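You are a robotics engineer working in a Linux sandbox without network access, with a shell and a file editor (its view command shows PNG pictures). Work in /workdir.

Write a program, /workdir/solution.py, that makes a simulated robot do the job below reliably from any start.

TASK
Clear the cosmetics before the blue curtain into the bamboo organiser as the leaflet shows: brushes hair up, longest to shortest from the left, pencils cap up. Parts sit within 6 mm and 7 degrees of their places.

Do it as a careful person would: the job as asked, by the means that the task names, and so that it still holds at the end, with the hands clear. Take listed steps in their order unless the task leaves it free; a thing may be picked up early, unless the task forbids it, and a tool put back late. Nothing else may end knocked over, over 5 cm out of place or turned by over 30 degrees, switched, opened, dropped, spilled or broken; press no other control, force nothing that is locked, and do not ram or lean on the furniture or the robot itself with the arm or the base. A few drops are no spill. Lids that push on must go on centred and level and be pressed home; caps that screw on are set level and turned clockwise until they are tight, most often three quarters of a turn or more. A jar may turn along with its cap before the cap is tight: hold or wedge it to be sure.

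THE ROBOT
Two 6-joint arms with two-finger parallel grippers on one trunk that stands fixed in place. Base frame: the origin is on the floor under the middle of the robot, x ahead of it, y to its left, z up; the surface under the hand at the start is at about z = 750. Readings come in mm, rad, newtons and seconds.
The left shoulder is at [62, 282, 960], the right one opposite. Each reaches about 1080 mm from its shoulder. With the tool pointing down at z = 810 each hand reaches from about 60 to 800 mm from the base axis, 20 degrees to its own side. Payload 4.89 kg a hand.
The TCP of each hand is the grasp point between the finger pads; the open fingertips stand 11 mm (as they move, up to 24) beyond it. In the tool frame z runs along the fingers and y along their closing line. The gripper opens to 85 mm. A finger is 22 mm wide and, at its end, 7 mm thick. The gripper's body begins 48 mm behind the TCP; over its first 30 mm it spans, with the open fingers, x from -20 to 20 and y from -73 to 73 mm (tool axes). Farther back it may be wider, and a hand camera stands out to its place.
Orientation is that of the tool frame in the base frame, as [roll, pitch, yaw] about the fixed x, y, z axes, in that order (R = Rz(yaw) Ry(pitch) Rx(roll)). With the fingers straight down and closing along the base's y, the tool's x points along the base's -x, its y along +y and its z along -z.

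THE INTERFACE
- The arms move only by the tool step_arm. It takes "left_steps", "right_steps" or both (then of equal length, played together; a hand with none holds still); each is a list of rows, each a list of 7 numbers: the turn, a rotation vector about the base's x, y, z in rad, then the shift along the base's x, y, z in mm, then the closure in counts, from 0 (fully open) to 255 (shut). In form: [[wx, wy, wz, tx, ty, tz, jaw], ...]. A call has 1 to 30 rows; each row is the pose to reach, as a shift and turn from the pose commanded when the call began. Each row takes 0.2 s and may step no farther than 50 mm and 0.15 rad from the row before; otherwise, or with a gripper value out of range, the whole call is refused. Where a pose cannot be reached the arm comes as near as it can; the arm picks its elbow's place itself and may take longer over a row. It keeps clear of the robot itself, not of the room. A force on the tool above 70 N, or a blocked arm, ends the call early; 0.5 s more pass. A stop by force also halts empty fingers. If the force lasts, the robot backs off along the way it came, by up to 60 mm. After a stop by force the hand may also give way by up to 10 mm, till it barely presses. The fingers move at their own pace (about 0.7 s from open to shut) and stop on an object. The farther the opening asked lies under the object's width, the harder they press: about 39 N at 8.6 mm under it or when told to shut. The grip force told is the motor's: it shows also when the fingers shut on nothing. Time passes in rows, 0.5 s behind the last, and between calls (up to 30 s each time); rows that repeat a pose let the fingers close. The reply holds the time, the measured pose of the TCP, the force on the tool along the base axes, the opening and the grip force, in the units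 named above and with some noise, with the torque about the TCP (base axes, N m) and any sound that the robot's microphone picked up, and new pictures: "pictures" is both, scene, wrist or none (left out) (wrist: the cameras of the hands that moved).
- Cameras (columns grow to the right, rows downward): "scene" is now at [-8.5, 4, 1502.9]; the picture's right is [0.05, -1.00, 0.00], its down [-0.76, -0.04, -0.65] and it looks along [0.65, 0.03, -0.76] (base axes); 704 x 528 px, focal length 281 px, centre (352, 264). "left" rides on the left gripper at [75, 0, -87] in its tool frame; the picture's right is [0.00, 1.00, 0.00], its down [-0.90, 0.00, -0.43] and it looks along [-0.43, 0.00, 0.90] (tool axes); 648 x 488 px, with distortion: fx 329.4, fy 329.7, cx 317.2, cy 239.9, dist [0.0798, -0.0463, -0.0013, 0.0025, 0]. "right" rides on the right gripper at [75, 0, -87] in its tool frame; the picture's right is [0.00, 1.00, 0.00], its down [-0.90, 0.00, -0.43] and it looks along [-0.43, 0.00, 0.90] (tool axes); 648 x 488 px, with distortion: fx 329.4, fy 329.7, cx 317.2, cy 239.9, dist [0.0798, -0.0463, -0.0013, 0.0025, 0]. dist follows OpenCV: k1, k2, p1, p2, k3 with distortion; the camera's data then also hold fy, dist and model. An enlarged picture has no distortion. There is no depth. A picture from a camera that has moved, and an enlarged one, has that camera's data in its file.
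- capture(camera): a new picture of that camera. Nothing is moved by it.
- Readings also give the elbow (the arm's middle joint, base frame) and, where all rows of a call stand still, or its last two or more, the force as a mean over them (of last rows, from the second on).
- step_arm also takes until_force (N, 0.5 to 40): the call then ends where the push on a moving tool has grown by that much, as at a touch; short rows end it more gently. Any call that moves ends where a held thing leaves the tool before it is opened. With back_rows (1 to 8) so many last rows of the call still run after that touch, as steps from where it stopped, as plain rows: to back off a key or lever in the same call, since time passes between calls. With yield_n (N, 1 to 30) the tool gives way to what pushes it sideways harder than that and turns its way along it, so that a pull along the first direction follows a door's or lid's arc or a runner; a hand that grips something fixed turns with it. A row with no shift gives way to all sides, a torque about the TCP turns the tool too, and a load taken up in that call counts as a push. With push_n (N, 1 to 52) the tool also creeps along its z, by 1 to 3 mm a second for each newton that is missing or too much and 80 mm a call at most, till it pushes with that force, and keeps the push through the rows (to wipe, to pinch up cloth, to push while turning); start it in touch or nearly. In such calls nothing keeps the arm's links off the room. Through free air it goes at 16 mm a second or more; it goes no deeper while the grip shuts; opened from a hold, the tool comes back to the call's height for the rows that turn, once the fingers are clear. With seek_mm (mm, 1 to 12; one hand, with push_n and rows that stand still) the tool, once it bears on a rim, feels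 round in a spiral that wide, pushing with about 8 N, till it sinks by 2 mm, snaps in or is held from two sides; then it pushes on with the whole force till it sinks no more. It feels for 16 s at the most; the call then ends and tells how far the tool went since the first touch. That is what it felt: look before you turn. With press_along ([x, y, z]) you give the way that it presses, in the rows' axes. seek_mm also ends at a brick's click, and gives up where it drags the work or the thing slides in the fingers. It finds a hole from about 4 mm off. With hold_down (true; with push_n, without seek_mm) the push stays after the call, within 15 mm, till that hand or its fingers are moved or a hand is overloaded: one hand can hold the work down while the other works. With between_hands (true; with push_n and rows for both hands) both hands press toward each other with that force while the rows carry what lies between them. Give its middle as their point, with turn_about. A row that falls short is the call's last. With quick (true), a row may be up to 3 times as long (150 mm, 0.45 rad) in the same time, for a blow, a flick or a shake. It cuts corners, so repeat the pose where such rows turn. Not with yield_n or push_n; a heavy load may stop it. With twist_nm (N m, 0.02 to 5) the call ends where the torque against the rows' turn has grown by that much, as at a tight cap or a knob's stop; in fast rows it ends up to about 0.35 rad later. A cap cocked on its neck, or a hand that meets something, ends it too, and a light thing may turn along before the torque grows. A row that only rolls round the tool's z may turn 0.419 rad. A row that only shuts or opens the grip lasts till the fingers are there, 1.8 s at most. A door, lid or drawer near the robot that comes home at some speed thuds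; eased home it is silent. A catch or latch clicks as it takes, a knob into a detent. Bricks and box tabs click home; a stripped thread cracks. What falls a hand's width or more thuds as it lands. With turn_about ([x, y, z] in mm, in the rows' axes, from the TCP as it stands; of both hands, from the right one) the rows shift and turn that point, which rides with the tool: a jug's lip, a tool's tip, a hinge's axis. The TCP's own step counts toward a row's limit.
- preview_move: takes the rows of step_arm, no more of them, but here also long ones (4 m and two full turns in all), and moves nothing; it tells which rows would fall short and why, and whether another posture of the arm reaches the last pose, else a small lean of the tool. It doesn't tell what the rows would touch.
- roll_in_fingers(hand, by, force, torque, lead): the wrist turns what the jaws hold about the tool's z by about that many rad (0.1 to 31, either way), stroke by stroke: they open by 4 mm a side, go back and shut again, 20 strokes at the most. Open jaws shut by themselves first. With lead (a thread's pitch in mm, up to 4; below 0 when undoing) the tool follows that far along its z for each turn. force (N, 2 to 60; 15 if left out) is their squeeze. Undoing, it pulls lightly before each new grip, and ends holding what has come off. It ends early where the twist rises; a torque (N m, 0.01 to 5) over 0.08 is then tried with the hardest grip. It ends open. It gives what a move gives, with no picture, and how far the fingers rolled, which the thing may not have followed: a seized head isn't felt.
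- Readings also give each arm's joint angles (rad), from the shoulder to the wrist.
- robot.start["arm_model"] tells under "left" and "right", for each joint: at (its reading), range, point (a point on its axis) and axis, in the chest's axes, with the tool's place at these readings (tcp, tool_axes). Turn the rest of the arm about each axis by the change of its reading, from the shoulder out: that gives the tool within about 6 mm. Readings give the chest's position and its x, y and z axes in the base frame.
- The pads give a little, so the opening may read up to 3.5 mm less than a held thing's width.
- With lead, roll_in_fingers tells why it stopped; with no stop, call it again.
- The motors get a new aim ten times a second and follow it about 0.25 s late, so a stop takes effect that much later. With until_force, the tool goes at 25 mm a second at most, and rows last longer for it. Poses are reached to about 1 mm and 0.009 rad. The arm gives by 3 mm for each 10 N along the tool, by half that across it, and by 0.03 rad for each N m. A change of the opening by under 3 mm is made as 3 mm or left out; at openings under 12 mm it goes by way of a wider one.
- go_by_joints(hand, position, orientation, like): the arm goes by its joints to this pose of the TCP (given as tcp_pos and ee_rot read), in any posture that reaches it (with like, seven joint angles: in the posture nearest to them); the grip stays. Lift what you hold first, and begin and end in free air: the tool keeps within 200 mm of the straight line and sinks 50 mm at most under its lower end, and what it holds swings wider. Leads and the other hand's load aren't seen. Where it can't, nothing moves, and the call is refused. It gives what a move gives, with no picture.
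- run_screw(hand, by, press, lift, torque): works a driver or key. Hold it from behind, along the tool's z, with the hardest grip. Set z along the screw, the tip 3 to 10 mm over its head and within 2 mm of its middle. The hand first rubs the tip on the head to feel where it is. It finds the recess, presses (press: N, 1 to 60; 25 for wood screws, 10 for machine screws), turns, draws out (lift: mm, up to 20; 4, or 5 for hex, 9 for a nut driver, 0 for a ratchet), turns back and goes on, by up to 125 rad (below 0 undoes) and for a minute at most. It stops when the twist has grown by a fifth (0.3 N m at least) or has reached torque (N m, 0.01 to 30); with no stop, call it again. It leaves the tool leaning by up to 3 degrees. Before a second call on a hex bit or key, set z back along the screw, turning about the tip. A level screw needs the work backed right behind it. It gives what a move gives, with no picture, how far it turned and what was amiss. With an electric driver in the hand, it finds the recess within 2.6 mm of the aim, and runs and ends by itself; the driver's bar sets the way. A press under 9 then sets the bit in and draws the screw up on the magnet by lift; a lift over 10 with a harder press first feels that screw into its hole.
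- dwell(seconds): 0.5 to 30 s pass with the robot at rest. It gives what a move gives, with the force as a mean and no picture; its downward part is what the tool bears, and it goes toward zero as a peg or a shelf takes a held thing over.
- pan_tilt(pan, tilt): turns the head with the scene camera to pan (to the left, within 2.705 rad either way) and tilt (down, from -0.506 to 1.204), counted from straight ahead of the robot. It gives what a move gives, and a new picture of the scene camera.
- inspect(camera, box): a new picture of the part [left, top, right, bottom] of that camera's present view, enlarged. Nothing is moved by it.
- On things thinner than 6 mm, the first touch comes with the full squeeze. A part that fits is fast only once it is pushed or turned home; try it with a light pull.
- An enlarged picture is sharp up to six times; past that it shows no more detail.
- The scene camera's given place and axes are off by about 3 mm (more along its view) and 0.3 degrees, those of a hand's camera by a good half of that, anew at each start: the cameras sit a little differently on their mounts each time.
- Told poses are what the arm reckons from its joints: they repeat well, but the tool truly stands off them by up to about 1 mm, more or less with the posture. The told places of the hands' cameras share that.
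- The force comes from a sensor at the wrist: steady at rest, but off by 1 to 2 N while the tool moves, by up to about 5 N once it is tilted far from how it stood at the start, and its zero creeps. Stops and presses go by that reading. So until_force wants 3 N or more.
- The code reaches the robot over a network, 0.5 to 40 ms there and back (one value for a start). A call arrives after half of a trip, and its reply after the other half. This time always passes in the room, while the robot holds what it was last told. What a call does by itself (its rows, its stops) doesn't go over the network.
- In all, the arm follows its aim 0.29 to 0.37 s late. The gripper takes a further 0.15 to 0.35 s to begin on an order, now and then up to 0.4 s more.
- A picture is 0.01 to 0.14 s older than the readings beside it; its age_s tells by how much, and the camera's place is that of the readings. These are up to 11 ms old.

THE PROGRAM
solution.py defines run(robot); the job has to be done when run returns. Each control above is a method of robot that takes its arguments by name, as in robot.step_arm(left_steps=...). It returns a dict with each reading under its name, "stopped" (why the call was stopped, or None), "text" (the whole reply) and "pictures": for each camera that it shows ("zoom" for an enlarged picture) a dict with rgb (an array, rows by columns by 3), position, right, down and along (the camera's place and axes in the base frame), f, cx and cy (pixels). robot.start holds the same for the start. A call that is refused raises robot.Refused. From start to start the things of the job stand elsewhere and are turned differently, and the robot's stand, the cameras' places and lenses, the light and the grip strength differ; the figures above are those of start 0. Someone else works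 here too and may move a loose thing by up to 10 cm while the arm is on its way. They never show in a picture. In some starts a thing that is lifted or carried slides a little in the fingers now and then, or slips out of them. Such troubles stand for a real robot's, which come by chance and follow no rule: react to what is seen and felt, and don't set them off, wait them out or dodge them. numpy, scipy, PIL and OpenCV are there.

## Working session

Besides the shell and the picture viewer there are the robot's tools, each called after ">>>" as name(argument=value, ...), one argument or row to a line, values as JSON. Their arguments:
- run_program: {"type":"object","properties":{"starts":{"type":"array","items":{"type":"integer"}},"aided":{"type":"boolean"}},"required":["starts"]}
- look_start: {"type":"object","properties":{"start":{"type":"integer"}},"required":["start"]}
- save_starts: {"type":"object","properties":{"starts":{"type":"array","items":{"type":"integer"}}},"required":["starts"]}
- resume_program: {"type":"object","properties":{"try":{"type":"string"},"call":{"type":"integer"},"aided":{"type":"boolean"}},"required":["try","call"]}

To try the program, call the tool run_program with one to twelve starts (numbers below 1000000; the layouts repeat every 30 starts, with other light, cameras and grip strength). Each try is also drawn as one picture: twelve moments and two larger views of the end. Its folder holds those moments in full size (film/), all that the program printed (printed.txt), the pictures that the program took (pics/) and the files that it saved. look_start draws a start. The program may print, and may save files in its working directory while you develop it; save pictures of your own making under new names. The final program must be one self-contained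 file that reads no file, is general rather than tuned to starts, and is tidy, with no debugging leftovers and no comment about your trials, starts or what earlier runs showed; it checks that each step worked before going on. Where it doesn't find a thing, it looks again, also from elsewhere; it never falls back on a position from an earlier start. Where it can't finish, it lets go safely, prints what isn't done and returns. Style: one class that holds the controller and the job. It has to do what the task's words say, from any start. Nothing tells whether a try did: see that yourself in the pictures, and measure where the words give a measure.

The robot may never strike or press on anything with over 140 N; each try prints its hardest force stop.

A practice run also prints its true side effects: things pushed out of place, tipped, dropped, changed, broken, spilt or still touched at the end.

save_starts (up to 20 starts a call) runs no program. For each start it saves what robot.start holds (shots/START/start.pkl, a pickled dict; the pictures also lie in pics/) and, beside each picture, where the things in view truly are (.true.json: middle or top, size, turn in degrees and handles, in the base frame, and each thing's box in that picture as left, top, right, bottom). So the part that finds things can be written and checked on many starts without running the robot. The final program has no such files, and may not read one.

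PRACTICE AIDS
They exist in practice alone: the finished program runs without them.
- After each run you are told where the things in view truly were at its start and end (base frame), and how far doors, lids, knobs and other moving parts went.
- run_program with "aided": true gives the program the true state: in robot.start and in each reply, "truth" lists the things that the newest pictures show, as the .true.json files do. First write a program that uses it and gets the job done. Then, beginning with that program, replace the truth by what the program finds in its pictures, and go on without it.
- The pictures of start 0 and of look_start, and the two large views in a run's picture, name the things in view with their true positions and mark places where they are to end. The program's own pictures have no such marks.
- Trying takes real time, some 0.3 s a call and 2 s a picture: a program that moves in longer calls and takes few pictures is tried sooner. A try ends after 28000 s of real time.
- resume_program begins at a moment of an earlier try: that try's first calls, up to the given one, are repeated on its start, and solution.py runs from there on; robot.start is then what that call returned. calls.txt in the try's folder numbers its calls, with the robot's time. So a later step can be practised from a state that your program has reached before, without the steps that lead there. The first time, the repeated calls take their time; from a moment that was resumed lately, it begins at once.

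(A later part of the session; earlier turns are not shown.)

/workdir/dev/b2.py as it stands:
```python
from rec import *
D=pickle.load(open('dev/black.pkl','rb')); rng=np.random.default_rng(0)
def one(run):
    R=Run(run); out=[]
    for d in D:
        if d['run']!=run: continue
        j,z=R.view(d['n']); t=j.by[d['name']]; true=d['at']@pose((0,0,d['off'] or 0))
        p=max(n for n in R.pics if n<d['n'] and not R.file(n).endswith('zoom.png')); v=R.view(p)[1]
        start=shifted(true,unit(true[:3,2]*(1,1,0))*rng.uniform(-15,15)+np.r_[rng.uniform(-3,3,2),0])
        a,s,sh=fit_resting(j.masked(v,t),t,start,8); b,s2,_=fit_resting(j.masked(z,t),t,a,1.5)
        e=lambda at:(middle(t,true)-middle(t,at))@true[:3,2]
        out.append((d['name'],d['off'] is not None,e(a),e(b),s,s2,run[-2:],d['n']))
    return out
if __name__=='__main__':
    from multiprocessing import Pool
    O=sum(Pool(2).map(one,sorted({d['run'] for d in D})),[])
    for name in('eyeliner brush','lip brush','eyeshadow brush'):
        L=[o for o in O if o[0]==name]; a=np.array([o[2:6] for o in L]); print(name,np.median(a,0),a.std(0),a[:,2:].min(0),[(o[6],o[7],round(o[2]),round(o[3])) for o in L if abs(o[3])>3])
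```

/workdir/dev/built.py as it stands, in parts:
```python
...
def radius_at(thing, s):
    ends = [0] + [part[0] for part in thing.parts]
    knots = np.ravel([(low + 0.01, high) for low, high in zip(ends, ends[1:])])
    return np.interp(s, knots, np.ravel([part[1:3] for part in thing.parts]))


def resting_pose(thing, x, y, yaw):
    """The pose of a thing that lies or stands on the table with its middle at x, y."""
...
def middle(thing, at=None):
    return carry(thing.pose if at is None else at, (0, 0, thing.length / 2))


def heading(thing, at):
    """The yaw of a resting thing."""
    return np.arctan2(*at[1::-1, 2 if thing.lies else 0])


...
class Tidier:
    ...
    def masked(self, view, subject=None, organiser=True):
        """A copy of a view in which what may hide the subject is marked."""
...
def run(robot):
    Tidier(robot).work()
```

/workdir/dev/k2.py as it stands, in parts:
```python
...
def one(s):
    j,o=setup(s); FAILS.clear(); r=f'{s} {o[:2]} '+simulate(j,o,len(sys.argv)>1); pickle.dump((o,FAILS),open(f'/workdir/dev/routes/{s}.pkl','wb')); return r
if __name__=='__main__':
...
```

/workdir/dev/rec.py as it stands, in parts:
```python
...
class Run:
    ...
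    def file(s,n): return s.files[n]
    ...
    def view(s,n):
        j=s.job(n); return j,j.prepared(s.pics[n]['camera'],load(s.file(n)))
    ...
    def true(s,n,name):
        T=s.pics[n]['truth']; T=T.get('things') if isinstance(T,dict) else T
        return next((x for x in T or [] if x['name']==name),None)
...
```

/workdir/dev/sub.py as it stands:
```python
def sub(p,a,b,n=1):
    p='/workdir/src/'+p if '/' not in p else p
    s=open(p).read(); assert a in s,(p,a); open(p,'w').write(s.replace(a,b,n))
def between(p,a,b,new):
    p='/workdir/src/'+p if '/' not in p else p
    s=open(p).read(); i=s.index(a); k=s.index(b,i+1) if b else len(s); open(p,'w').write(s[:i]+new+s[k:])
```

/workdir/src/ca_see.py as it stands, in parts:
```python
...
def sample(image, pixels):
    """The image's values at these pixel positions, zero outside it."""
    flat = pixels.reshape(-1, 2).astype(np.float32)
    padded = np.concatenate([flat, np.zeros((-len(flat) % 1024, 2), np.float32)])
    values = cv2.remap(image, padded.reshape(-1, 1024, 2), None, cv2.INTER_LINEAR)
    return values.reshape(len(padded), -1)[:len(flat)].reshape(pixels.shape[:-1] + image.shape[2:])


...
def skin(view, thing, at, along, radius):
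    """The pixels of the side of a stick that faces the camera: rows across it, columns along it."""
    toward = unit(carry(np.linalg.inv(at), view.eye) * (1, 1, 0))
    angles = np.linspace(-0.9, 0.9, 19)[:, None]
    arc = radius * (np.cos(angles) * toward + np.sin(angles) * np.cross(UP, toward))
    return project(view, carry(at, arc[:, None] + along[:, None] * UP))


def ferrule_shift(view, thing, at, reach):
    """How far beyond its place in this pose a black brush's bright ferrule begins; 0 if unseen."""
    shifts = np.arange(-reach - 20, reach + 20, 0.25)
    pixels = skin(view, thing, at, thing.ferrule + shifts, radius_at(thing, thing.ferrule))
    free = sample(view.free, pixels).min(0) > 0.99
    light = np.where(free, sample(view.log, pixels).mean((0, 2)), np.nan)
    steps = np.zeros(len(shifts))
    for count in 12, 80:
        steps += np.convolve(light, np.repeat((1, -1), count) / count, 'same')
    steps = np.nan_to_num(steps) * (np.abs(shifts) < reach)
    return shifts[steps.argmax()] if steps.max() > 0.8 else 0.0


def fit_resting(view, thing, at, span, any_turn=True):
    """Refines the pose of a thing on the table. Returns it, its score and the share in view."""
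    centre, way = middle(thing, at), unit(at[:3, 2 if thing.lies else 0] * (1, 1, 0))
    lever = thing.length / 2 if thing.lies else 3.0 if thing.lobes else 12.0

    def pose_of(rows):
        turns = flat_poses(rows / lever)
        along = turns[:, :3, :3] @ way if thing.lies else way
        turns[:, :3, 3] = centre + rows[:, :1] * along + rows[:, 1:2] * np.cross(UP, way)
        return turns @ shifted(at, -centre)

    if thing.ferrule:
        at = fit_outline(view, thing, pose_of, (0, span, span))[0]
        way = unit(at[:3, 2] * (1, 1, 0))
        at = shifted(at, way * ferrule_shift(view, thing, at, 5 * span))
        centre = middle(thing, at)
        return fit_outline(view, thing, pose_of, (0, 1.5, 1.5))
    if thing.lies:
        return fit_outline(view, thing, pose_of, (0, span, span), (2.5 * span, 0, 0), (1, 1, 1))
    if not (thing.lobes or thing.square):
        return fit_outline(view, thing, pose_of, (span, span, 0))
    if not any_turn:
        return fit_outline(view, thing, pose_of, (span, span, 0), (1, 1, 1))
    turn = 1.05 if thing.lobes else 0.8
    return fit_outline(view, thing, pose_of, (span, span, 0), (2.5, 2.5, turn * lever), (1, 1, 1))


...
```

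```bash
cd /workdir && cat > /tmp/e4.py <<'EOF'
import sys; sys.path.append('/workdir/dev')
from sub import *
between('ca_see.py','def ferrule_shift','def fit_resting','''def ferrule_shift(view, thing, at, reach):
    """How far beyond its place in this pose a black brush's bright ferrule begins; 0 if unseen."""
    shifts = np.arange(-reach - 20, reach + 20, 0.25)
    pixels = skin(view, thing, at, thing.ferrule + shifts, radius_at(thing, thing.ferrule))
    light = sample(view.log, pixels).mean((0, 2))
    steps = sum(np.convolve(light, np.repeat((1, -1), count) / count, 'same') for count in (12, 80))
    steps *= (np.abs(shifts) < reach) * (sample(view.free, pixels).mean(0) > 0.5)
    return shifts[steps.argmax()] if steps.max() > 0.8 else 0.0


''')
EOF
python3 /tmp/e4.py; export OMP_NUM_THREADS=1; python3 dev/b2.py
cat > dev/b3.py <<'EOF'
# identity: each dark stick's model against each true stick, in the looks from above
from rec import *
DARK=('eyeliner brush','lip brush','eyeshadow brush','eyeliner pen','eyebrow pencil','lip liner')
def best_fit(v,z,m,t,at):
    fits=[]
    for start in (resting_pose(m,*middle(t,at)[:2],heading(t,at)+k*np.pi) for k in ((0,1) if m.ferrule else (0,))):
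        a,s,sh=fit_resting(v,m,start,8); b,s2,sh2=fit_resting(z,m,a,1.5); fits.append((s,s2))
    return max(fits,key=sum)
def one(run):
    R=Run(run); out=[]; seen=set()
    for r in R.rec:
        if r['kind']=='fit_resting' and r['args'][1]==1.5 and r['name'] in DARK and r['pic'] in R.pics and r['name'] not in seen:
            seen.add(r['name']); n=r['pic']; j,z=R.view(n); t=j.by[r['name']]; x=R.true(n,t.name); at=r['out'][0]
            if x and np.linalg.norm(np.array(x['centre'])-middle(t,at))>15: print('wrong',run,t.name); continue
            p=max(k for k in R.pics if k<n and not R.file(k).endswith('zoom.png')); v=j.masked(R.view(p)[1],t); z=j.masked(z,t)
            out.append((t.name,[best_fit(v,z,j.by[m],t,at) for m in DARK],run[-2:],n))
    return out
if __name__=='__main__':
    from multiprocessing import Pool
    O=sum(Pool(2).map(one,sorted(glob.glob('runs/019_*')+glob.glob('runs/018_*'))),[])
    for k,name in enumerate(DARK):
        a=np.array([o[1] for o in O if o[0]==name]); print(name,len(a))
        for c,lab in((0,'plain'),(1,'zoom')):
            d=a[:,k:k+1,c]-a[:,:,c]; print('  ',lab,'own',a[:,k,c].mean().round(2),'margin mean',d.mean(0),'min',d.min(0))
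EOF
time python3 dev/b3.py
```

```text
eyeliner brush [-0.44 -0.7   0.62  0.65] [2.2  2.24 0.04 0.04] [0.55 0.54] [('22', 36, 13, 13), ('78', 122, 9, 9)]
lip brush [-0.17 -0.5   0.66  0.7 ] [1.63 1.62 0.05 0.05] [0.53 0.42] [('13', 390, 6, 6), ('28', 54, -11, -11)]
eyeshadow brush [-0.05 -0.22  0.68  0.71] [0.98 0.95 0.04 0.03] [0.61 0.62] [('28', 457, 3, 3), ('77', 217, 3, 3)]
eyeliner brush 23
   plain own 0.64 margin mean [0.   0.01 0.09 0.09 0.11 0.1 ] min [ 0.   -0.02  0.04  0.06  0.07  0.07]
   zoom own 0.64 margin mean [0.   0.08 0.17 0.17 0.21 0.18] min [0.   0.01 0.1  0.11 0.15 0.09]
lip brush 23
   plain own 0.64 margin mean [0.11 0.   0.07 0.01 0.02 0.  ] min [ 0.03  0.   -0.01 -0.05 -0.09 -0.07]
   zoom own 0.67 margin mean [0.12 0.   0.17 0.15 0.17 0.14] min [-0.02  0.    0.06  0.04  0.02  0.05]
eyeshadow brush 24
   plain own 0.68 margin mean [ 0.17  0.1   0.    0.02 -0.02 -0.01] min [ 0.11  0.04  0.   -0.03 -0.04 -0.04]
   zoom own 0.69 margin mean [0.21 0.14 0.   0.06 0.03 0.02] min [ 0.1   0.07  0.    0.02 -0.01 -0.01]
eyeliner pen 24
   plain own 0.59 margin mean [0.19 0.13 0.15 0.   0.01 0.  ] min [ 0.11  0.04  0.08  0.   -0.03 -0.02]
   zoom own 0.63 margin mean [0.19 0.14 0.23 0.   0.16 0.04] min [-0.1  -0.09  0.02  0.   -0.05 -0.2 ]
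eyebrow pencil 24
   plain own 0.78 margin mean [0.31 0.23 0.25 0.11 0.   0.03] min [0.21 0.12 0.22 0.09 0.   0.02]
   zoom own 0.53 margin mean [ 0.15  0.11  0.15  0.02  0.   -0.04] min [ 0.02  0.06  0.1  -0.02  0.   -0.09]
lip liner 24
   plain own 0.83 margin mean [0.3  0.26 0.24 0.08 0.04 0.  ] min [0.23 0.21 0.2  0.07 0.02 0.  ]
   zoom own 0.6 margin mean [0.18 0.13 0.22 0.07 0.13 0.  ] min [ 0.1   0.04  0.15  0.05 -0.    0.  ]
real	0m16.203s
user	0m27.967s
sys	0m0.904s
```

```bash
cd /workdir && wc -l src/*.py && cat src/a_tables.py src/b_geom.py
```

```text
  136 src/a_tables.py
   84 src/b_geom.py
  446 src/ca_see.py
   98 src/cb_organiser.py
  210 src/d_body.py
   69 src/e_plan.py
   39 src/g_class.py
  178 src/h_planner.py
   66 src/i_move.py
  237 src/j_look.py
  182 src/k_handle.py
 1745 total
"""Sorts the cosmetics into the bamboo organiser.

The head camera finds the things, the hand cameras measure them before each grip. The left hand
sets everything into its hole; what it cannot take directly is first laid out in front of it.
Lengths are in mm, angles in rad. A pose is a 4 x 4 matrix; a thing's own z runs from its foot
to its top (hair, cap or lid).
"""
import itertools
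from collections import namedtuple
from types import SimpleNamespace

import cv2
import numpy as np
from scipy.optimize import least_squares
from scipy.spatial.transform import Rotation

TABLE = 750.0
FLOOR = 756.0  # bottom of the organiser's holes
UP = np.array([0.0, 0.0, 1.0])
SIDES = ('left', 'right')
OTHER = {'left': 'right', 'right': 'left'}
PARKED = {'left': (400, 540, 1120), 'right': (400, -560, 1100)}
CRUISE = 1000.0  # an empty hand travels above everything that may stand on the table
OPEN_AIR = (480.0, 0.0)  # routes give way toward here, off the curtain and the shelf
LIKELY = 0.33  # least quality of a find
PRESENT = 0.36  # least outline score of a thing that is where it was expected
SNUG = 2.0  # slack under which a grip is taken only for want of a better one
GOOD_GRIP = 2.5  # merit at which a search for something better ends

# The organiser's steps: two corners, from its middle, and the height of the top.
TIERS = (((-100, -170), (2, 170), 768), ((2, -170), (52, 24), 796),
         ((2, 24), (100, 170), 790), ((52, -170), (100, 24), 816))

# Where the hands stand to measure the organiser: place from its middle, yaw and tilt.
LEFT_STANDS = (((-10, -50, 990), 1.1, 0.0), ((-20, 0, 990), 0.0, 0.0),
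               ((-35, -60, 920), 0.0, 0.7), ((-20, 20, 990), -1.1, 0.0))
RIGHT_STANDS = (((0, -210, 1000), 1.5, 0.45), ((-110, -190, 1000), 0.8, 0.45))

# Where the left hand stands to see what is in the organiser.
CHECK_STANDS = (((-40, -80, 960), 0.0, 0.75), ((-40, 70, 960), 0.3, 0.75), ((-10, -120, 1010), 0.6, 0.4))

# Corners of the room above the table that the head camera searches, from the organiser's middle.
TABLE_SPAN = ((-128, -170, 750), (200, -170, 800), (-128, -830, 750), (190, -830, 920))

# Points on the table over which the hands search, from the organiser's middle.
STATIONS = ((60, -290, 750), (90, -510, 750), (70, -730, 750))

# The things in the leaflet's order. parts: (upper end, lower radius, upper radius, tint) from
# the foot up. hole: (x, y, rim height, radius) from the organiser's middle. rest: height of the
# axis at foot and top when lying. grip: the stretch that may be held. turns: how many equal
# turns about its axis fit the leaflet, where the leaflet shows one. slant: shift and turn from
# upright in which a thing that is slack in its hole is left, so that it leans least.
THINGS = {
    'powder brush': dict(
        parts=[(89, 2.8, 6.6, 'mint'), (120.5, 6.6, 6.1, 'mint'), (158.5, 5.8, 5.8, 'teal'),
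               (184, 8.5, 10.0, 'tan')],
        hole=(77, 4, 816, 7.8), rest=(2.8, 11.4), grip=(90, 140),
        slant=((1.4, 0.6, 0), (-0.011, 0.026, 0))),
    'eyeliner brush': dict(
        parts=[(90, 1.3, 2.8, 'black'), (131, 2.8, 2.7, 'black'), (162.5, 2.7, 2.1, 'metal'),
               (173, 2.0, 1.5, None)],
        hole=(77, -27, 816, 4.6), rest=(1.5, 3.8), grip=(78, 135), ferrule=131),
    'eyebrow brush': dict(
        parts=[(119.5, 5.7, 5.7, 'blue'), (159.5, 5.2, 3.2, 'blue'), (169, 3.0, 3.0, None)],
        hole=(77, -58, 816, 7.2), rest=(5.6, 5.6), grip=(78, 112)),
    'blush brush': dict(
        parts=[(90, 6.4, 7.1, 'white'), (127, 6.7, 7.5, 'plum'), (162, 9.5, 10.5, 'black')],
        hole=(77, -89, 816, 8.5), rest=(6.3, 7.7), grip=(78, 112)),
    'lip brush': dict(
        parts=[(71, 1.7, 3.5, 'black'), (100.5, 3.5, 3.3, 'black'), (139.5, 3.3, 3.3, 'metal'),
               (151, 3.0, 2.5, None)],
        hole=(77, -120, 816, 5.3), rest=(3.0, 3.8), grip=(76, 122), ferrule=100.5),
    'eyeshadow brush': dict(
        parts=[(58, 2.2, 4.8, 'black'), (76.5, 4.8, 4.4, 'black'), (120.5, 4.7, 4.7, 'metal'),
               (131, 4.5, 4.0, None)],
        hole=(77, -151, 816, 6.5), rest=(4.8, 4.8), grip=(76, 104), ferrule=76.5),
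    'lip balm': dict(
        parts=[(44, 6.9, 6.9, 'mint'), (77, 6.9, 6.9, 'mint')], square=True,
        hole=(26, -5, 796, 9.4), rest=(7.0, 7.0), grip=(56, 64), seam=44, turns=4),
    'eyeliner pen': dict(
        parts=[(104, 4.2, 4.2, 'black')],
        hole=(26, -55, 796, 5.8), rest=(4.2, 4.2), grip=(56, 84), seam=73),
    'eyebrow pencil': dict(
        parts=[(82, 4.7, 4.7, 'plum')],
        hole=(26, -115, 796, 6.5), rest=(4.7, 4.7), grip=(56, 68), seam=57.5),
    'lip liner': dict(
        parts=[(89, 4.2, 4.2, 'metal')],
        hole=(26, -138, 796, 6.5), rest=(4.2, 4.2), grip=(56, 72), seam=62.5),
    'toner bottle': dict(
        parts=[(130, 24.7, 24.7, 'sky'), (171, 25.3, 25.3, 'sky')],
        hole=(52, 134, 790, 26.2), grip=(96, 116)),
    'lotion pump bottle': dict(
        parts=[(114, 25.0, 25.0, 'sky'), (119, 25.0, 22.5, 'sky'), (124.5, 22.5, 17.0, 'sky'),
               (143, 17.0, 17.0, 'sky'), (154, 4.5, 4.5, None), (165, 10.0, 10.0, 'white')],
        hole=(52, 64, 790, 26.6), grip=(88, 104), nozzle=(36, 159.3), turns=1),
    'face cream jar': dict(
        parts=[(31, 35.0, 35.0, 'lilac'), (49, 36.3, 36.3, None)],
        hole=(-50, 122, 768, 36.5), grip=(40, 44)),
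    'cleansing balm jar': dict(
        parts=[(28, 30.7, 30.7, 'teal'), (42, 37.0, 36.9, 'aqua'), (47, 36.9, 33.5, 'aqua'),
               (53, 33.5, 16.0, 'aqua')], lobes=0.037,
        hole=(-50, 30, 768, 33.5), grip=(36, 40)),
    'face powder jar': dict(
        parts=[(46.5, 30.6, 30.6, 'white')],
        hole=(-50, -56.5, 768, 32.5), grip=(37, 41)),
    'foundation bottle': dict(
        parts=[(43, 17.0, 17.0, None), (64, 11.3, 11.3, None)], square=True,
        looks=[(10.5, 0.1, 0.1, None), (35.5, 12.4, 12.4, 'tan'), (42, 12.4, 11.3, 'tan'),
               (64, 11.3, 11.3, None)],
        hole=(-50, -132.5, 768, 25.0), grip=(42, 46), turns=1),
}

# Colours as ranges of (brightness, red, blue, purple), in log units against the bare table.
# Black is told by its contrast with what lies around it.
ANY = (-9, 9)
TINTS = {
    'metal': ((0.45, 9), (-0.25, 9), (-0.12, 9), (-0.05, 9)),
    'plum': ((-0.4, 0.85), (-0.1, 9), (-0.05, 9), (0.13, 9)),
    'white': ((0.85, 9), (-0.12, 0.06), (-0.1, 0.1), ANY),
    'lilac': ((0.5, 9), (-0.1, 0.06), (0.06, 0.25), ANY),
    'tan': ((0.0, 9), (0.02, 9), (-9, -0.11), ANY),
    'mint': ((0.75, 9), (-0.32, -0.17), (-0.16, 0.01), ANY),
    'teal': ((0.0, 1.2), (-9, -0.33), (-0.2, 0.18), ANY),
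    'aqua': ((0.5, 9), (-9, -0.36), (-0.1, 0.3), ANY),
    'sky': ((0.55, 9), (-0.52, -0.26), (0.12, 0.3), ANY),
    'blue': ((0.0, 9), (-9, -0.6), (0.28, 9), ANY),
}

# The order of searching: plain things first, so that they can be masked; look-alikes together.
SEARCH_ORDER = (
    ('toner bottle', 'lotion pump bottle'),
    ('face cream jar', 'cleansing balm jar', 'face powder jar', 'foundation bottle'),
    ('powder brush', 'eyebrow brush', 'blush brush', 'lip balm'),
    ('eyeliner brush', 'lip brush', 'eyeshadow brush', 'eyebrow pencil', 'lip liner'),
    ('eyeliner pen',),
)


# ---------------------------------------------------------------- geometry

def unit(v):
    return v / np.maximum(np.linalg.norm(v, axis=-1, keepdims=True), 1e-9)


def wrap(angle):
    return (angle + np.pi) % (2 * np.pi) - np.pi


def pose(place=(0, 0, 0), turn=(0, 0, 0)):
    """The pose with this origin, turned by this rotation vector."""
    matrix = np.eye(4)
    matrix[:3, :3] = cv2.Rodrigues(np.array(turn, float))[0]
    matrix[:3, 3] = place
    return matrix


def spin(angle):
    return pose(turn=(0, 0, angle))


def flat_poses(rows):
    """Poses for rows of x, y and yaw."""
    poses = np.tile(np.eye(4), (len(rows), 1, 1))
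    poses[:, :3, :3] = Rotation.from_rotvec(rows[:, 2:] * UP).as_matrix()
    poses[:, :2, 3] = rows[:, :2]
    return poses


def shifted(matrix, by):
    moved = matrix.copy()
    moved[..., :3, 3] += by
    return moved


def carry(matrix, points):
    """Points given in the frame of one or many poses, in the outer frame."""
    return np.asarray(points) @ np.swapaxes(matrix[..., :3, :3], -1, -2) + (
        matrix[..., None, :3, 3] if np.ndim(points) > 1 else matrix[..., :3, 3])


def near(poses, other, distance, angle):
    """Whether one or many poses lie within this distance and angle of another."""
    return ((np.linalg.norm(poses[..., :3, 3] - other[:3, 3], axis=-1) < distance)
            & ((poses[..., :3, :3] * other[:3, :3]).sum((-1, -2)) > 1 + 2 * np.cos(angle)))


def tool_pose(place, yaw, tilt=0.0):
    """Fingers down, then tilted toward the yaw's direction; the camera rides behind."""
    return pose(place, (0, 0, yaw)) @ pose(turn=(0, np.pi - tilt, 0))


def radius_at(thing, s):
    ends = [0] + [part[0] for part in thing.parts]
    knots = np.ravel([(low + 0.01, high) for low, high in zip(ends, ends[1:])])
    return np.interp(s, knots, np.ravel([part[1:3] for part in thing.parts]))


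def resting_pose(thing, x, y, yaw):
    """The pose of a thing that lies or stands on the table with its middle at x, y."""
    if not thing.lies:
        return pose((x, y, TABLE), (0, 0, yaw))
    foot, top = thing.rest
    lean = np.pi / 2 - np.arcsin((top - foot) / thing.length)
    return (pose((x, y, TABLE + (foot + top) / 2), (0, 0, yaw)) @ pose(turn=(0, lean, 0))
            @ pose((0, 0, -thing.length / 2)))


def middle(thing, at=None):
    return carry(thing.pose if at is None else at, (0, 0, thing.length / 2))


def heading(thing, at):
    """The yaw of a resting thing."""
    return np.arctan2(*at[1::-1, 2 if thing.lies else 0])


def surroundings(thing, at):
    """The corners of a box that holds a thing with room to spare."""
    wide = 42 if thing.nozzle else 10 + max(max(part[1:3]) for part in thing.parts)
    return carry(at, list(itertools.product((-wide, wide), (-wide, wide), (-6, thing.length + 6))))
```

```bash
cd /workdir && cat src/ca_see.py
```

```text
# ---------------------------------------------------------------- pictures

def project(view, points):
    """Pixel positions (array indices) of points in the base frame."""
    local = (points - view.eye) @ view.axes
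    depth = np.maximum(local[..., 2], np.hypot(local[..., 0], local[..., 1]) / 6 + 1e-3)
    x, y = local[..., 0] / depth, local[..., 1] / depth
    k1, k2, p1, p2, k3 = view.dist
    r = np.minimum(x * x + y * y, 2.0)
    gain = 1 + r * (k1 + r * (k2 + r * k3))
    u = x * gain + 2 * p1 * x * y + p2 * (r + 2 * x * x)
    v = y * gain + 2 * p2 * x * y + p1 * (r + 2 * y * y)
    return np.stack([u * view.fx + view.cx - 0.5, v * view.fy + view.cy - 0.5], -1)


def sample(image, pixels):
    """The image's values at these pixel positions, zero outside it."""
    flat = pixels.reshape(-1, 2).astype(np.float32)
    padded = np.concatenate([flat, np.zeros((-len(flat) % 1024, 2), np.float32)])
    values = cv2.remap(image, padded.reshape(-1, 1024, 2), None, cv2.INTER_LINEAR)
    return values.reshape(len(padded), -1)[:len(flat)].reshape(pixels.shape[:-1] + image.shape[2:])


def make_view(picture):
    """A picture with its camera, its edges, and a mask of what is not hidden."""
    rgb = picture['rgb'].astype(np.float32)
    log = np.log(cv2.GaussianBlur(rgb, (0, 0), 0.8) + 12)
    gx, gy = (cv2.Sobel(log, -1, *order) / 8 for order in ((1, 0), (0, 1)))
    return SimpleNamespace(
        eye=np.array(picture['position']),
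        axes=np.column_stack([picture['right'], picture['down'], picture['along']]),
        fx=picture['f'], fy=picture.get('fy') or picture['f'], cx=picture['cx'], cy=picture['cy'],
        dist=np.zeros(5) if picture.get('dist') is None else picture['dist'],
        log=log, free=np.ones(rgb.shape[:2], np.float32),
        edges=np.dstack([(gx * gx).mean(2), (gx * gy).mean(2), (gy * gy).mean(2)]))


def remounted(view, mount):
    """The view with its camera shifted and turned in its own axes."""
    return SimpleNamespace(**vars(view) | dict(
        eye=view.eye + view.axes @ mount[:3], axes=view.axes @ pose(turn=mount[3:])[:3, :3]))


def hide(view, points):
    """Marks the part of the picture that something with these corners covers."""
    if ((points - view.eye) @ view.axes[:, 2] > 5).any():
        pixels = np.clip(project(view, points), -4000, 4000).astype(np.int32)
        hull = cv2.convexHull(pixels)
        cv2.fillConvexPoly(view.free, hull, 0)
        cv2.polylines(view.free, [hull], True, 0, 3)


def hide_thing(view, thing, at):
    hide(view, carry(at, thing.mesh[0][:, ::4].reshape(-1, 3)))


def hide_organiser(view, site):
    for low, high, top in TIERS:
        hide(view, carry(site, list(itertools.product(*zip((*low, TABLE), (*high, top))))))


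def hide_hand(view, tool, gap):
    balls = placed_balls(tool[None], hand_balls(gap))[0]
    depths = (balls[:, :3] - view.eye) @ view.axes[:, 2]
    for pixel, depth, radius in zip(project(view, balls[:, :3]), depths, balls[:, 3]):
        if depth > 45:
            cv2.circle(view.free, (int(pixel[0]), int(pixel[1])), int(view.fx * radius / depth) + 2, 0, -1)


def section(thing, radius):
    """The outline of a thing's cross-section where it has this radius."""
    angles = np.linspace(0, 2 * np.pi, 48, endpoint=False)
    ring = np.column_stack([np.cos(angles), np.sin(angles)])
    if thing.square and radius > 0.7 * thing.parts[0][1]:
        ring /= (ring ** 8).sum(1, keepdims=True) ** (1 / 8)
    if radius > thing.parts[0][2]:
        ring *= 1 + thing.lobes * np.cos(3 * angles)[:, None]
    return radius * ring


def mesh(thing):
    """A thing's visible surface as rings of points, and which of the rings show as lines."""
    knots, tints, low = [(0.0, 0.0)], [], 0.0
    for high, r_low, r_high, tint in thing.looks:
        for knot in (low, r_low), (high, r_high):
            if knot != knots[-1]:
                knots.append(knot)
                tints.append(tint)
        low = high
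    knots.append((low, 0.0))
    tints.append(tints[-1])
    ways = unit(np.diff(knots, axis=0))
    lines = ((ways[1:] * ways[:-1]).sum(1) < 0.6) | (np.array(tints[1:]) != np.array(tints[:-1]))
    return np.array([np.column_stack([section(thing, r), np.full(48, s)]) for s, r in knots]), lines


def outline(thing, eye):
    """The edges that a thing shows to an eye in its own frame: middles and vectors."""
    rings, lines = thing.mesh
    onward = np.roll(rings, -1, 1)
    normals = np.cross(onward[:-1] - rings[1:], onward[1:] - rings[:-1])
    faces = (normals * (eye - rings[1:])).sum(-1) > 0
    across = (faces[1:] != faces[:-1]) | (faces[1:] & lines[:, None])
    pieces = [np.stack([rings[1:-1], onward[1:-1]], 2)[across][::2 if thing.lies else 1]]
    for k, j in zip(*np.nonzero(faces != np.roll(faces, 1, 1))):
        count = int(np.linalg.norm(rings[k + 1, j] - rings[k, j]) / 4) + 2
        line = np.linspace(rings[k, j], rings[k + 1, j], count)
        pieces.append(np.stack([line[:-1], line[1:]], 1))
    pieces = np.concatenate(pieces)
    points = pieces.mean(1)
    seen = (points[:, 2] > (thing.depth if thing.stowed else -1)) & (points[:, 2] < thing.firm + 0.1)
    for ring in rings[1:-1]:
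        share = (ring[0, 2] - points[:, 2]) / (eye[2] - points[:, 2] + 1e-6)
        crossing = points[:, :2] + share[:, None] * (eye[:2] - points[:, :2])
        inner = np.linalg.norm(ring[:, :2], axis=1).min()
        seen &= (share < 1e-3) | (share > 1) | (np.linalg.norm(crossing, axis=1) > inner - 0.3)
    return points[seen], (pieces[:, 1] - pieces[:, 0])[seen]


def edge_scores(view, thing, poses):
    """For each pose, how well the thing's outline lies on edges (0 to 1); the share in view."""
    centre = poses[len(poses) // 2]
    points, vectors = outline(thing, carry(np.linalg.inv(centre), view.eye))
    along = project(view, carry(centre, points + vectors / 2)) - project(
        view, carry(centre, points - vectors / 2))
    weights = np.linalg.norm(along, axis=1)
    tx, ty = unit(along).T
    pixels = project(view, carry(poses, points))
    edges = sample(view.edges, pixels)
    across = (edges * np.column_stack([ty * ty, -2 * tx * ty, tx * tx])).sum(-1)
    strength = np.sqrt(np.maximum(2 * across - edges[..., 0] - edges[..., 2], 0))
    free = sample(view.free, pixels)
    seen = free[len(poses) // 2] @ weights
    evidence = (strength / (strength + 0.06) - PRESENT) * free  # what is hidden tells nothing
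    return PRESENT + evidence @ weights / max(seen, 0.2 * weights.sum()), seen / weights.sum()


def fit_outline(view, thing, pose_of, *stages):
    """Searches the parameters of pose_of (in mm), within the spans of one stage after the other.

    Returns the pose with the best outline, its score and the share of the outline in view.
    """
    reach = np.max(stages, 0).astype(float)
    best = np.zeros(len(reach))
    step = max(1.3 * np.linalg.norm(middle(thing, pose_of(best[None])[0]) - view.eye) / view.fx, 0.55)
    rounds = [(np.array(spans), step) for spans in stages]
    for spans, step in rounds + [(np.minimum(reach, step), step / 2), (np.minimum(reach, step / 3), step / 6)]:
        axes = [step * np.arange(-count, count + 1) for count in np.ceil(spans / step - 1e-6)]
        trials = best + np.array(list(itertools.product(*axes)))
        scores, share = edge_scores(view, thing, pose_of(trials))
        pick = np.argmax(scores - 0.01 * ((trials / (reach + 1e-6)) ** 2).sum(1))
        best = trials[pick]
    return pose_of(best[None])[0], scores[pick], share


class Thing:
    """One of the cosmetics: its row of THINGS, and what is known of it now."""

    square, lobes, turns, slant = False, 0.0, 0, ()
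    rest = seam = ferrule = nozzle = None

    def __init__(self, name):
        self.name, self.looks = name, THINGS[name]['parts']
        vars(self).update(THINGS[name])
        self.length, self.lies, self.mesh = self.parts[-1][0], self.rest is not None, mesh(self)
        self.firm = self.looks[-2 if 'brush' in name else -1][0]  # where a brush's hair begins
        self.depth = self.hole[2] - FLOOR
        self.pose = None  # where it rests, if that is known
        self.held = None  # its pose in the tool frame while it is carried
        self.measured = False  # whether a hand's camera has made out its place and turn
        self.stowed = False
        self.decoys = []  # places where something else was taken for it


def tint_maps(view, grid):
    """For each tint, how well each pixel matches it (0 to 1); grid holds points of the table."""
    red, green, blue = cv2.split(view.log)
    features = np.dstack([(red + green + blue) / 3, red - green, blue - green,
                          red - green + 0.4 * (blue - green)])
    points = grid[::4, ::4].reshape(-1, 3)
    pixels = project(view, points)
    shown = sample(view.free, pixels) > 0.99
    if shown.sum() < 30:
        return None
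    features -= np.median(sample(features, pixels[shown]), 0)
    maps, softness = {}, np.array([0.35, 0.09, 0.09, 0.1], np.float32)
    for tint, ranges in TINTS.items():
        low, high = np.array(ranges, np.float32).T
        maps[tint] = (1 - np.maximum(low - features, features - high).clip(0) / softness).clip(0).prod(2)
    per_mm = view.fx / np.median(np.linalg.norm(points[shown] - view.eye, axis=1))
    thin, wide, broad = (2 * int(half * per_mm) + 3 for half in (1.6, 3.5, 16))
    light = cv2.morphologyEx(features[..., 0] * view.free, cv2.MORPH_OPEN, np.ones((thin, thin)))
    around = cv2.medianBlur((128 + 80 * light.clip(-1.5, 0.3)).astype(np.uint8), broad)
    unshaded = 0.3 + 0.7 * cv2.erode(view.free, np.ones((wide, wide)))
    maps['black'] = (((around.astype(np.float32) - 128) / 80 - light) / 0.45).clip(0, 1) * unshaded
    return maps


def probes(thing):
    """Points on and beside a thing, its x toward the eye, each with a tint and a weight."""
    found, low = [], 0.0

    def slice_at(s, r, tint, weight):
        if thing.lies:
            found.append(((0, 0, s), tint, weight))
        else:
            found.extend(((r * np.cos(a), r * np.sin(a), s), tint, weight / 3) for a in (-1, 0, 1))
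        beside = 1.3 * r + 3 if thing.lies else r + 5 + 4 * thing.square
        found.extend(((0, y, s), tint, -weight / (2 if thing.lies else 4)) for y in (beside, -beside))

    for high, r_low, r_high, tint in thing.looks:
        count = max(2, round((high - low) / 8))
        for share in (np.arange(count) + 0.5) / count if tint else ():
            slice_at(low + share * (high - low), r_low + share * (r_high - r_low), tint, 1.0)
        low = high
    first, last = thing.looks[0], thing.looks[-1]
    if thing.lies:
        for beyond in (5, 10):
            slice_at(-beyond, first[1], first[3], -1.0)
            slice_at(low + beyond, last[2], last[3], -1.0 if last[3] else 0)
    else:
        for a in (-0.7, 0, 0.7):
            way = np.array([np.cos(a), np.sin(a), 0])
            found += [(way * (first[1] + 6), first[3], -0.5), (low * UP - way * (last[2] + 7), last[3], -0.4),
                      (low * UP - way * last[2] * 0.7, last[3], 0.7)]
    groups = {}
    for point, tint, weight in found:
        if tint:
            groups.setdefault(tint, []).append((np.array(point, float), weight))
    return groups


def blend(scores, groups):
    """One score from those of a thing's tints; a thing must show all of them."""
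    sizes = {tint: sum(w for point, w in marks if w >= 0.6 or 0.3 < w < 0.4) for tint, marks in groups.items()}
    total = sum(np.sqrt(size) for size in sizes.values())
    return np.exp(sum(np.log(np.clip(scores[tint] / size, 0.1, 1)) * float(np.sqrt(size) / total)
                      for tint, size in sizes.items()))


def search_table(view, maps, thing, grid):
    """The places on a grid of table points (2 mm apart) that look most like the thing."""
    groups = probes(thing)
    rows, columns = grid.shape[:2]
    best, yaws = np.zeros((rows, columns), np.float32), np.zeros((rows, columns))
    if thing.lies:
        pixels = project(view, grid + UP * np.mean(thing.rest))
        plans = {tint: np.pad(sample(cv2.GaussianBlur(maps[tint] * view.free, (0, 0), 1), pixels), 60)
                 for tint in groups}
        for yaw in np.arange(0, np.pi if thing.seam else 2 * np.pi, 4.0 / thing.length):
            at = resting_pose(thing, 0, 0, yaw)
            scores = {tint: np.zeros_like(best) for tint in groups}
            for tint, marks in groups.items():
                for point, weight in marks:
                    i, j = np.rint(carry(at, point)[:2] / 2).astype(int) + 60
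                    scores[tint] += weight * plans[tint][i:i + rows, j:j + columns]
            score = blend(scores, groups)
            score[:int(abs(np.cos(yaw)) * thing.length / 6) + 2] = 0  # it would hang over the edge
            yaws[score > best] = yaw
            best = np.maximum(best, score)
    else:
        toward = unit((view.eye - grid) * (1, 1, 0))
        aside = np.cross(UP, toward)
        seen = {tint: maps[tint] * view.free for tint in groups}
        best = blend({tint: sum(w * sample(seen[tint], project(view, grid + x * toward + y * aside + z * UP))
                                for (x, y, z), w in marks) for tint, marks in groups.items()}, groups)
    peaks = []
    for _ in range(6):
        i, j = np.unravel_index(best.argmax(), best.shape)
        at = resting_pose(thing, *grid[i, j, :2], yaws[i, j])
        if best[i, j] < 0.25:
            break
        peaks.append((float(best[i, j]), at))
        local = carry(np.linalg.inv(at), grid)
        best[(np.hypot(local[..., 0] * (not thing.lies), local[..., 1]) < (8 if thing.lies else 25))
             & (np.abs(local[..., 2] - thing.length / 2) < thing.length / 2 + 5)] = 0
    return peaks


def scan_table(views, thing, grid):
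    """Where on a grid of table points a standing thing's outline fits best, and how well."""
    best = 0.0, None
    for i, j in itertools.product(*(range(0, count, 17) for count in grid.shape[:2])):
        points = grid[i:i + 17, j:j + 17].reshape(-1, 3)
        poses = shifted(np.tile(np.eye(4), (len(points), 1, 1)), points)
        fits = (edge_scores(view, thing, poses) for view in views)
        evidence = sum((scores - PRESENT) * share for scores, share in fits)
        for decoy in thing.decoys:
            evidence[np.linalg.norm(middle(thing, poses) - decoy, axis=1) < 12] = 0
        if evidence.max() > best[0]:
            best = evidence.max(), poses[evidence.argmax()]
    return best


def skin(view, thing, at, along, radius):
    """The pixels of the side of a stick that faces the camera: rows across it, columns along it."""
    toward = unit(carry(np.linalg.inv(at), view.eye) * (1, 1, 0))
    angles = np.linspace(-0.9, 0.9, 19)[:, None]
    arc = radius * (np.cos(angles) * toward + np.sin(angles) * np.cross(UP, toward))
    return project(view, carry(at, arc[:, None] + along[:, None] * UP))


def ferrule_shift(view, thing, at, reach):
    """How far beyond its place in this pose a black brush's bright ferrule begins; 0 if unseen."""
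    shifts = np.arange(-reach - 20, reach + 20, 0.25)
    pixels = skin(view, thing, at, thing.ferrule + shifts, radius_at(thing, thing.ferrule))
    light = sample(view.log, pixels).mean((0, 2))
    steps = sum(np.convolve(light, np.repeat((1, -1), count) / count, 'same') for count in (12, 80))
    steps *= (np.abs(shifts) < reach) * (sample(view.free, pixels).mean(0) > 0.5)
    return shifts[steps.argmax()] if steps.max() > 0.8 else 0.0


def fit_resting(view, thing, at, span, any_turn=True):
    """Refines the pose of a thing on the table. Returns it, its score and the share in view."""
    centre, way = middle(thing, at), unit(at[:3, 2 if thing.lies else 0] * (1, 1, 0))
    lever = thing.length / 2 if thing.lies else 3.0 if thing.lobes else 12.0

    def pose_of(rows):
        turns = flat_poses(rows / lever)
        along = turns[:, :3, :3] @ way if thing.lies else way
        turns[:, :3, 3] = centre + rows[:, :1] * along + rows[:, 1:2] * np.cross(UP, way)
        return turns @ shifted(at, -centre)

    if thing.ferrule:
        at = fit_outline(view, thing, pose_of, (0, span, span))[0]
        way = unit(at[:3, 2] * (1, 1, 0))
        at = shifted(at, way * ferrule_shift(view, thing, at, 5 * span))
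        centre = middle(thing, at)
        return fit_outline(view, thing, pose_of, (0, 1.5, 1.5))
    if thing.lies:
        return fit_outline(view, thing, pose_of, (0, span, span), (2.5 * span, 0, 0), (1, 1, 1))
    if not (thing.lobes or thing.square):
        return fit_outline(view, thing, pose_of, (span, span, 0))
    if not any_turn:
        return fit_outline(view, thing, pose_of, (span, span, 0), (1, 1, 1))
    turn = 1.05 if thing.lobes else 0.8
    return fit_outline(view, thing, pose_of, (span, span, 0), (2.5, 2.5, turn * lever), (1, 1, 1))


def fit_held(view, thing, tool):
    """Refines the pose of a held thing, which the closing fingers may have pushed sideways."""
    at = tool @ thing.held
    ways = np.array([tool[:3, 1], np.cross(tool[:3, 1], at[:3, 2])])

    def pose_of(rows):
        return shifted(np.tile(at, (len(rows), 1, 1)), rows @ ways)

    return fit_outline(view, thing, pose_of, (2, 0 if thing.lies else 3))


def fit_leaning(view, thing, at):
    """Refines the pose of a thing in its hole; a stick may lean to either side of the view."""
    toward = unit((view.eye - at[:3, 3]) * (1, 1, 0))

    def pose_of(rows):
        leans = np.tile(at, (len(rows), 1, 1))
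        leans[:, :3, :3] = Rotation.from_rotvec(rows * toward / thing.length).as_matrix() @ at[:3, :3]
        return leans

    if thing.lies:
        return fit_outline(view, thing, pose_of, (0.09 * thing.length,))
    return fit_resting(view, thing, at, 2.5, False)


def overlap(thing, at, other, other_at):
    """Whether two things at these poses would largely take up the same room."""
    shares = [np.mean(slack(placed_balls(a_at[None], thing_balls(a))[0][:, None],
                            thing_solids(b, b_at, 0)) < -1)
              for a, a_at, b, b_at in ((thing, at, other, other_at), (other, other_at, thing, at))]
    return max(shares) > 0.3


def reversed_pose(thing, at):
    """A lying thing's pose, end for end."""
    return resting_pose(thing, *middle(thing, at)[:2], heading(thing, at) + np.pi)


def candidates(view, maps, thing, grid):
    """Yields poses at which a picture may show the thing, each with its quality."""
    for match, at in search_table(view, maps, thing, grid):
        if all(np.linalg.norm(middle(thing, at) - decoy) > 12 for decoy in thing.decoys):
            fits = [fit_resting(view, thing, at, 4)]
            if thing.lies and not thing.seam and len(probes(thing)) == 1:
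                fits.append(fit_resting(view, thing, reversed_pose(thing, at), 5))
            at, score, share = max(fits, key=lambda fit: fit[1])
            yield thing, at, np.sqrt(match * min(share + 0.15, 1)) * score


def identify(views, group, grid):
    """The likeliest poses of these things in some pictures, no two on the same spot."""
    tinted, choices = [(view, tint_maps(view, grid)) for view in views], []
    for thing in group:
        found = [one for view, maps in tinted if maps for one in candidates(view, maps, thing, grid)]
        found.sort(key=lambda one: -one[2])
        choices.append([one for one in found[:4] if one[2] > LIKELY] + [None])
    clashes = {(id(a), id(b)) for ones, others in itertools.combinations(choices, 2)
               for a in ones[:-1] for b in others[:-1] if overlap(*a[:2], *b[:2])}
    picks = ([one for one in pick if one] for pick in itertools.product(*choices))
    return max((pick for pick in picks
                if not any((id(a), id(b)) in clashes for a, b in itertools.combinations(pick, 2))),
               key=lambda pick: sum(one[2] - LIKELY for one in pick))


def cap_evidence(view, thing, at):
    """Above 0 where a pencil's print lies toward this pose's foot and its seam toward the top."""
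    along = np.linspace(0, thing.length, 4 * int(thing.length) + 1)
    strip = sample(view.log, skin(view, thing, at, along, thing.parts[0][1])).mean(2)
    strip = cv2.GaussianBlur(strip, (0, 0), 1.2)
    busy = np.abs(np.gradient(strip, axis=1)).mean(0)
    groove = np.median(cv2.blur(strip, (15, 1)) - strip, 0)
    printed, seam = np.abs(along / thing.length - 0.3) < 0.11, np.abs(along - thing.seam) < 2
    print_ratio = np.log(np.median(busy[printed]) / np.median(busy[printed[::-1]]))
    if abs(print_ratio) > 0.5:
        return print_ratio
    return 10 * (groove[seam].max() - groove[seam[::-1]].max())


def nozzle_turn(view, thing, at):
    """The turn about its axis that lays a pump bottle's nozzle on the white streak, or None."""
    reach, height = thing.nozzle
    turns = np.arange(-np.pi, np.pi, 0.01)
    poses = at @ flat_poses(turns[:, None] * UP)
    lines = [[(x, y, height - 2.5 * (x / reach) ** 3) for x in np.linspace(15, reach - 2, 10)]
             for y in (-1.5, 0, 1.5, -4.5, 4.5)]
    pixels = project(view, carry(poses, np.reshape(lines, (-1, 3)))).reshape(len(turns), 5, -1, 2)
    reds, free = sample(view.log[..., 0], pixels), sample(view.free, pixels) > 0.99
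    contrast = np.minimum(reds[:, :3].mean(1)[:, None] - reds[:, 3:], 0.8).mean(1) * free.all(1)
    scores = contrast.mean(1)
    peak = turns[scores.argmax()]
    top = (scores - 0.8 * scores.max()).clip(0) * (np.abs(wrap(turns - peak)) < 0.2)
    return peak + top @ wrap(turns - peak) / top.sum() if scores.max() > 0.3 else None


def turned_right(view, thing, at):
    """A resting thing's pose with its cap, nozzle or front the right way round, or None."""
    if thing.seam:
        evidence = cap_evidence(view, thing, at)
        return None if abs(evidence) < 0.1 else at if evidence > 0 else reversed_pose(thing, at)
    if thing.nozzle:
        turn = nozzle_turn(view, thing, at)
        return None if turn is None else at @ spin(turn)
    if thing.square:
        return at @ spin(-np.pi / 2 * np.round(heading(thing, at) / (np.pi / 2)))
    return at
```

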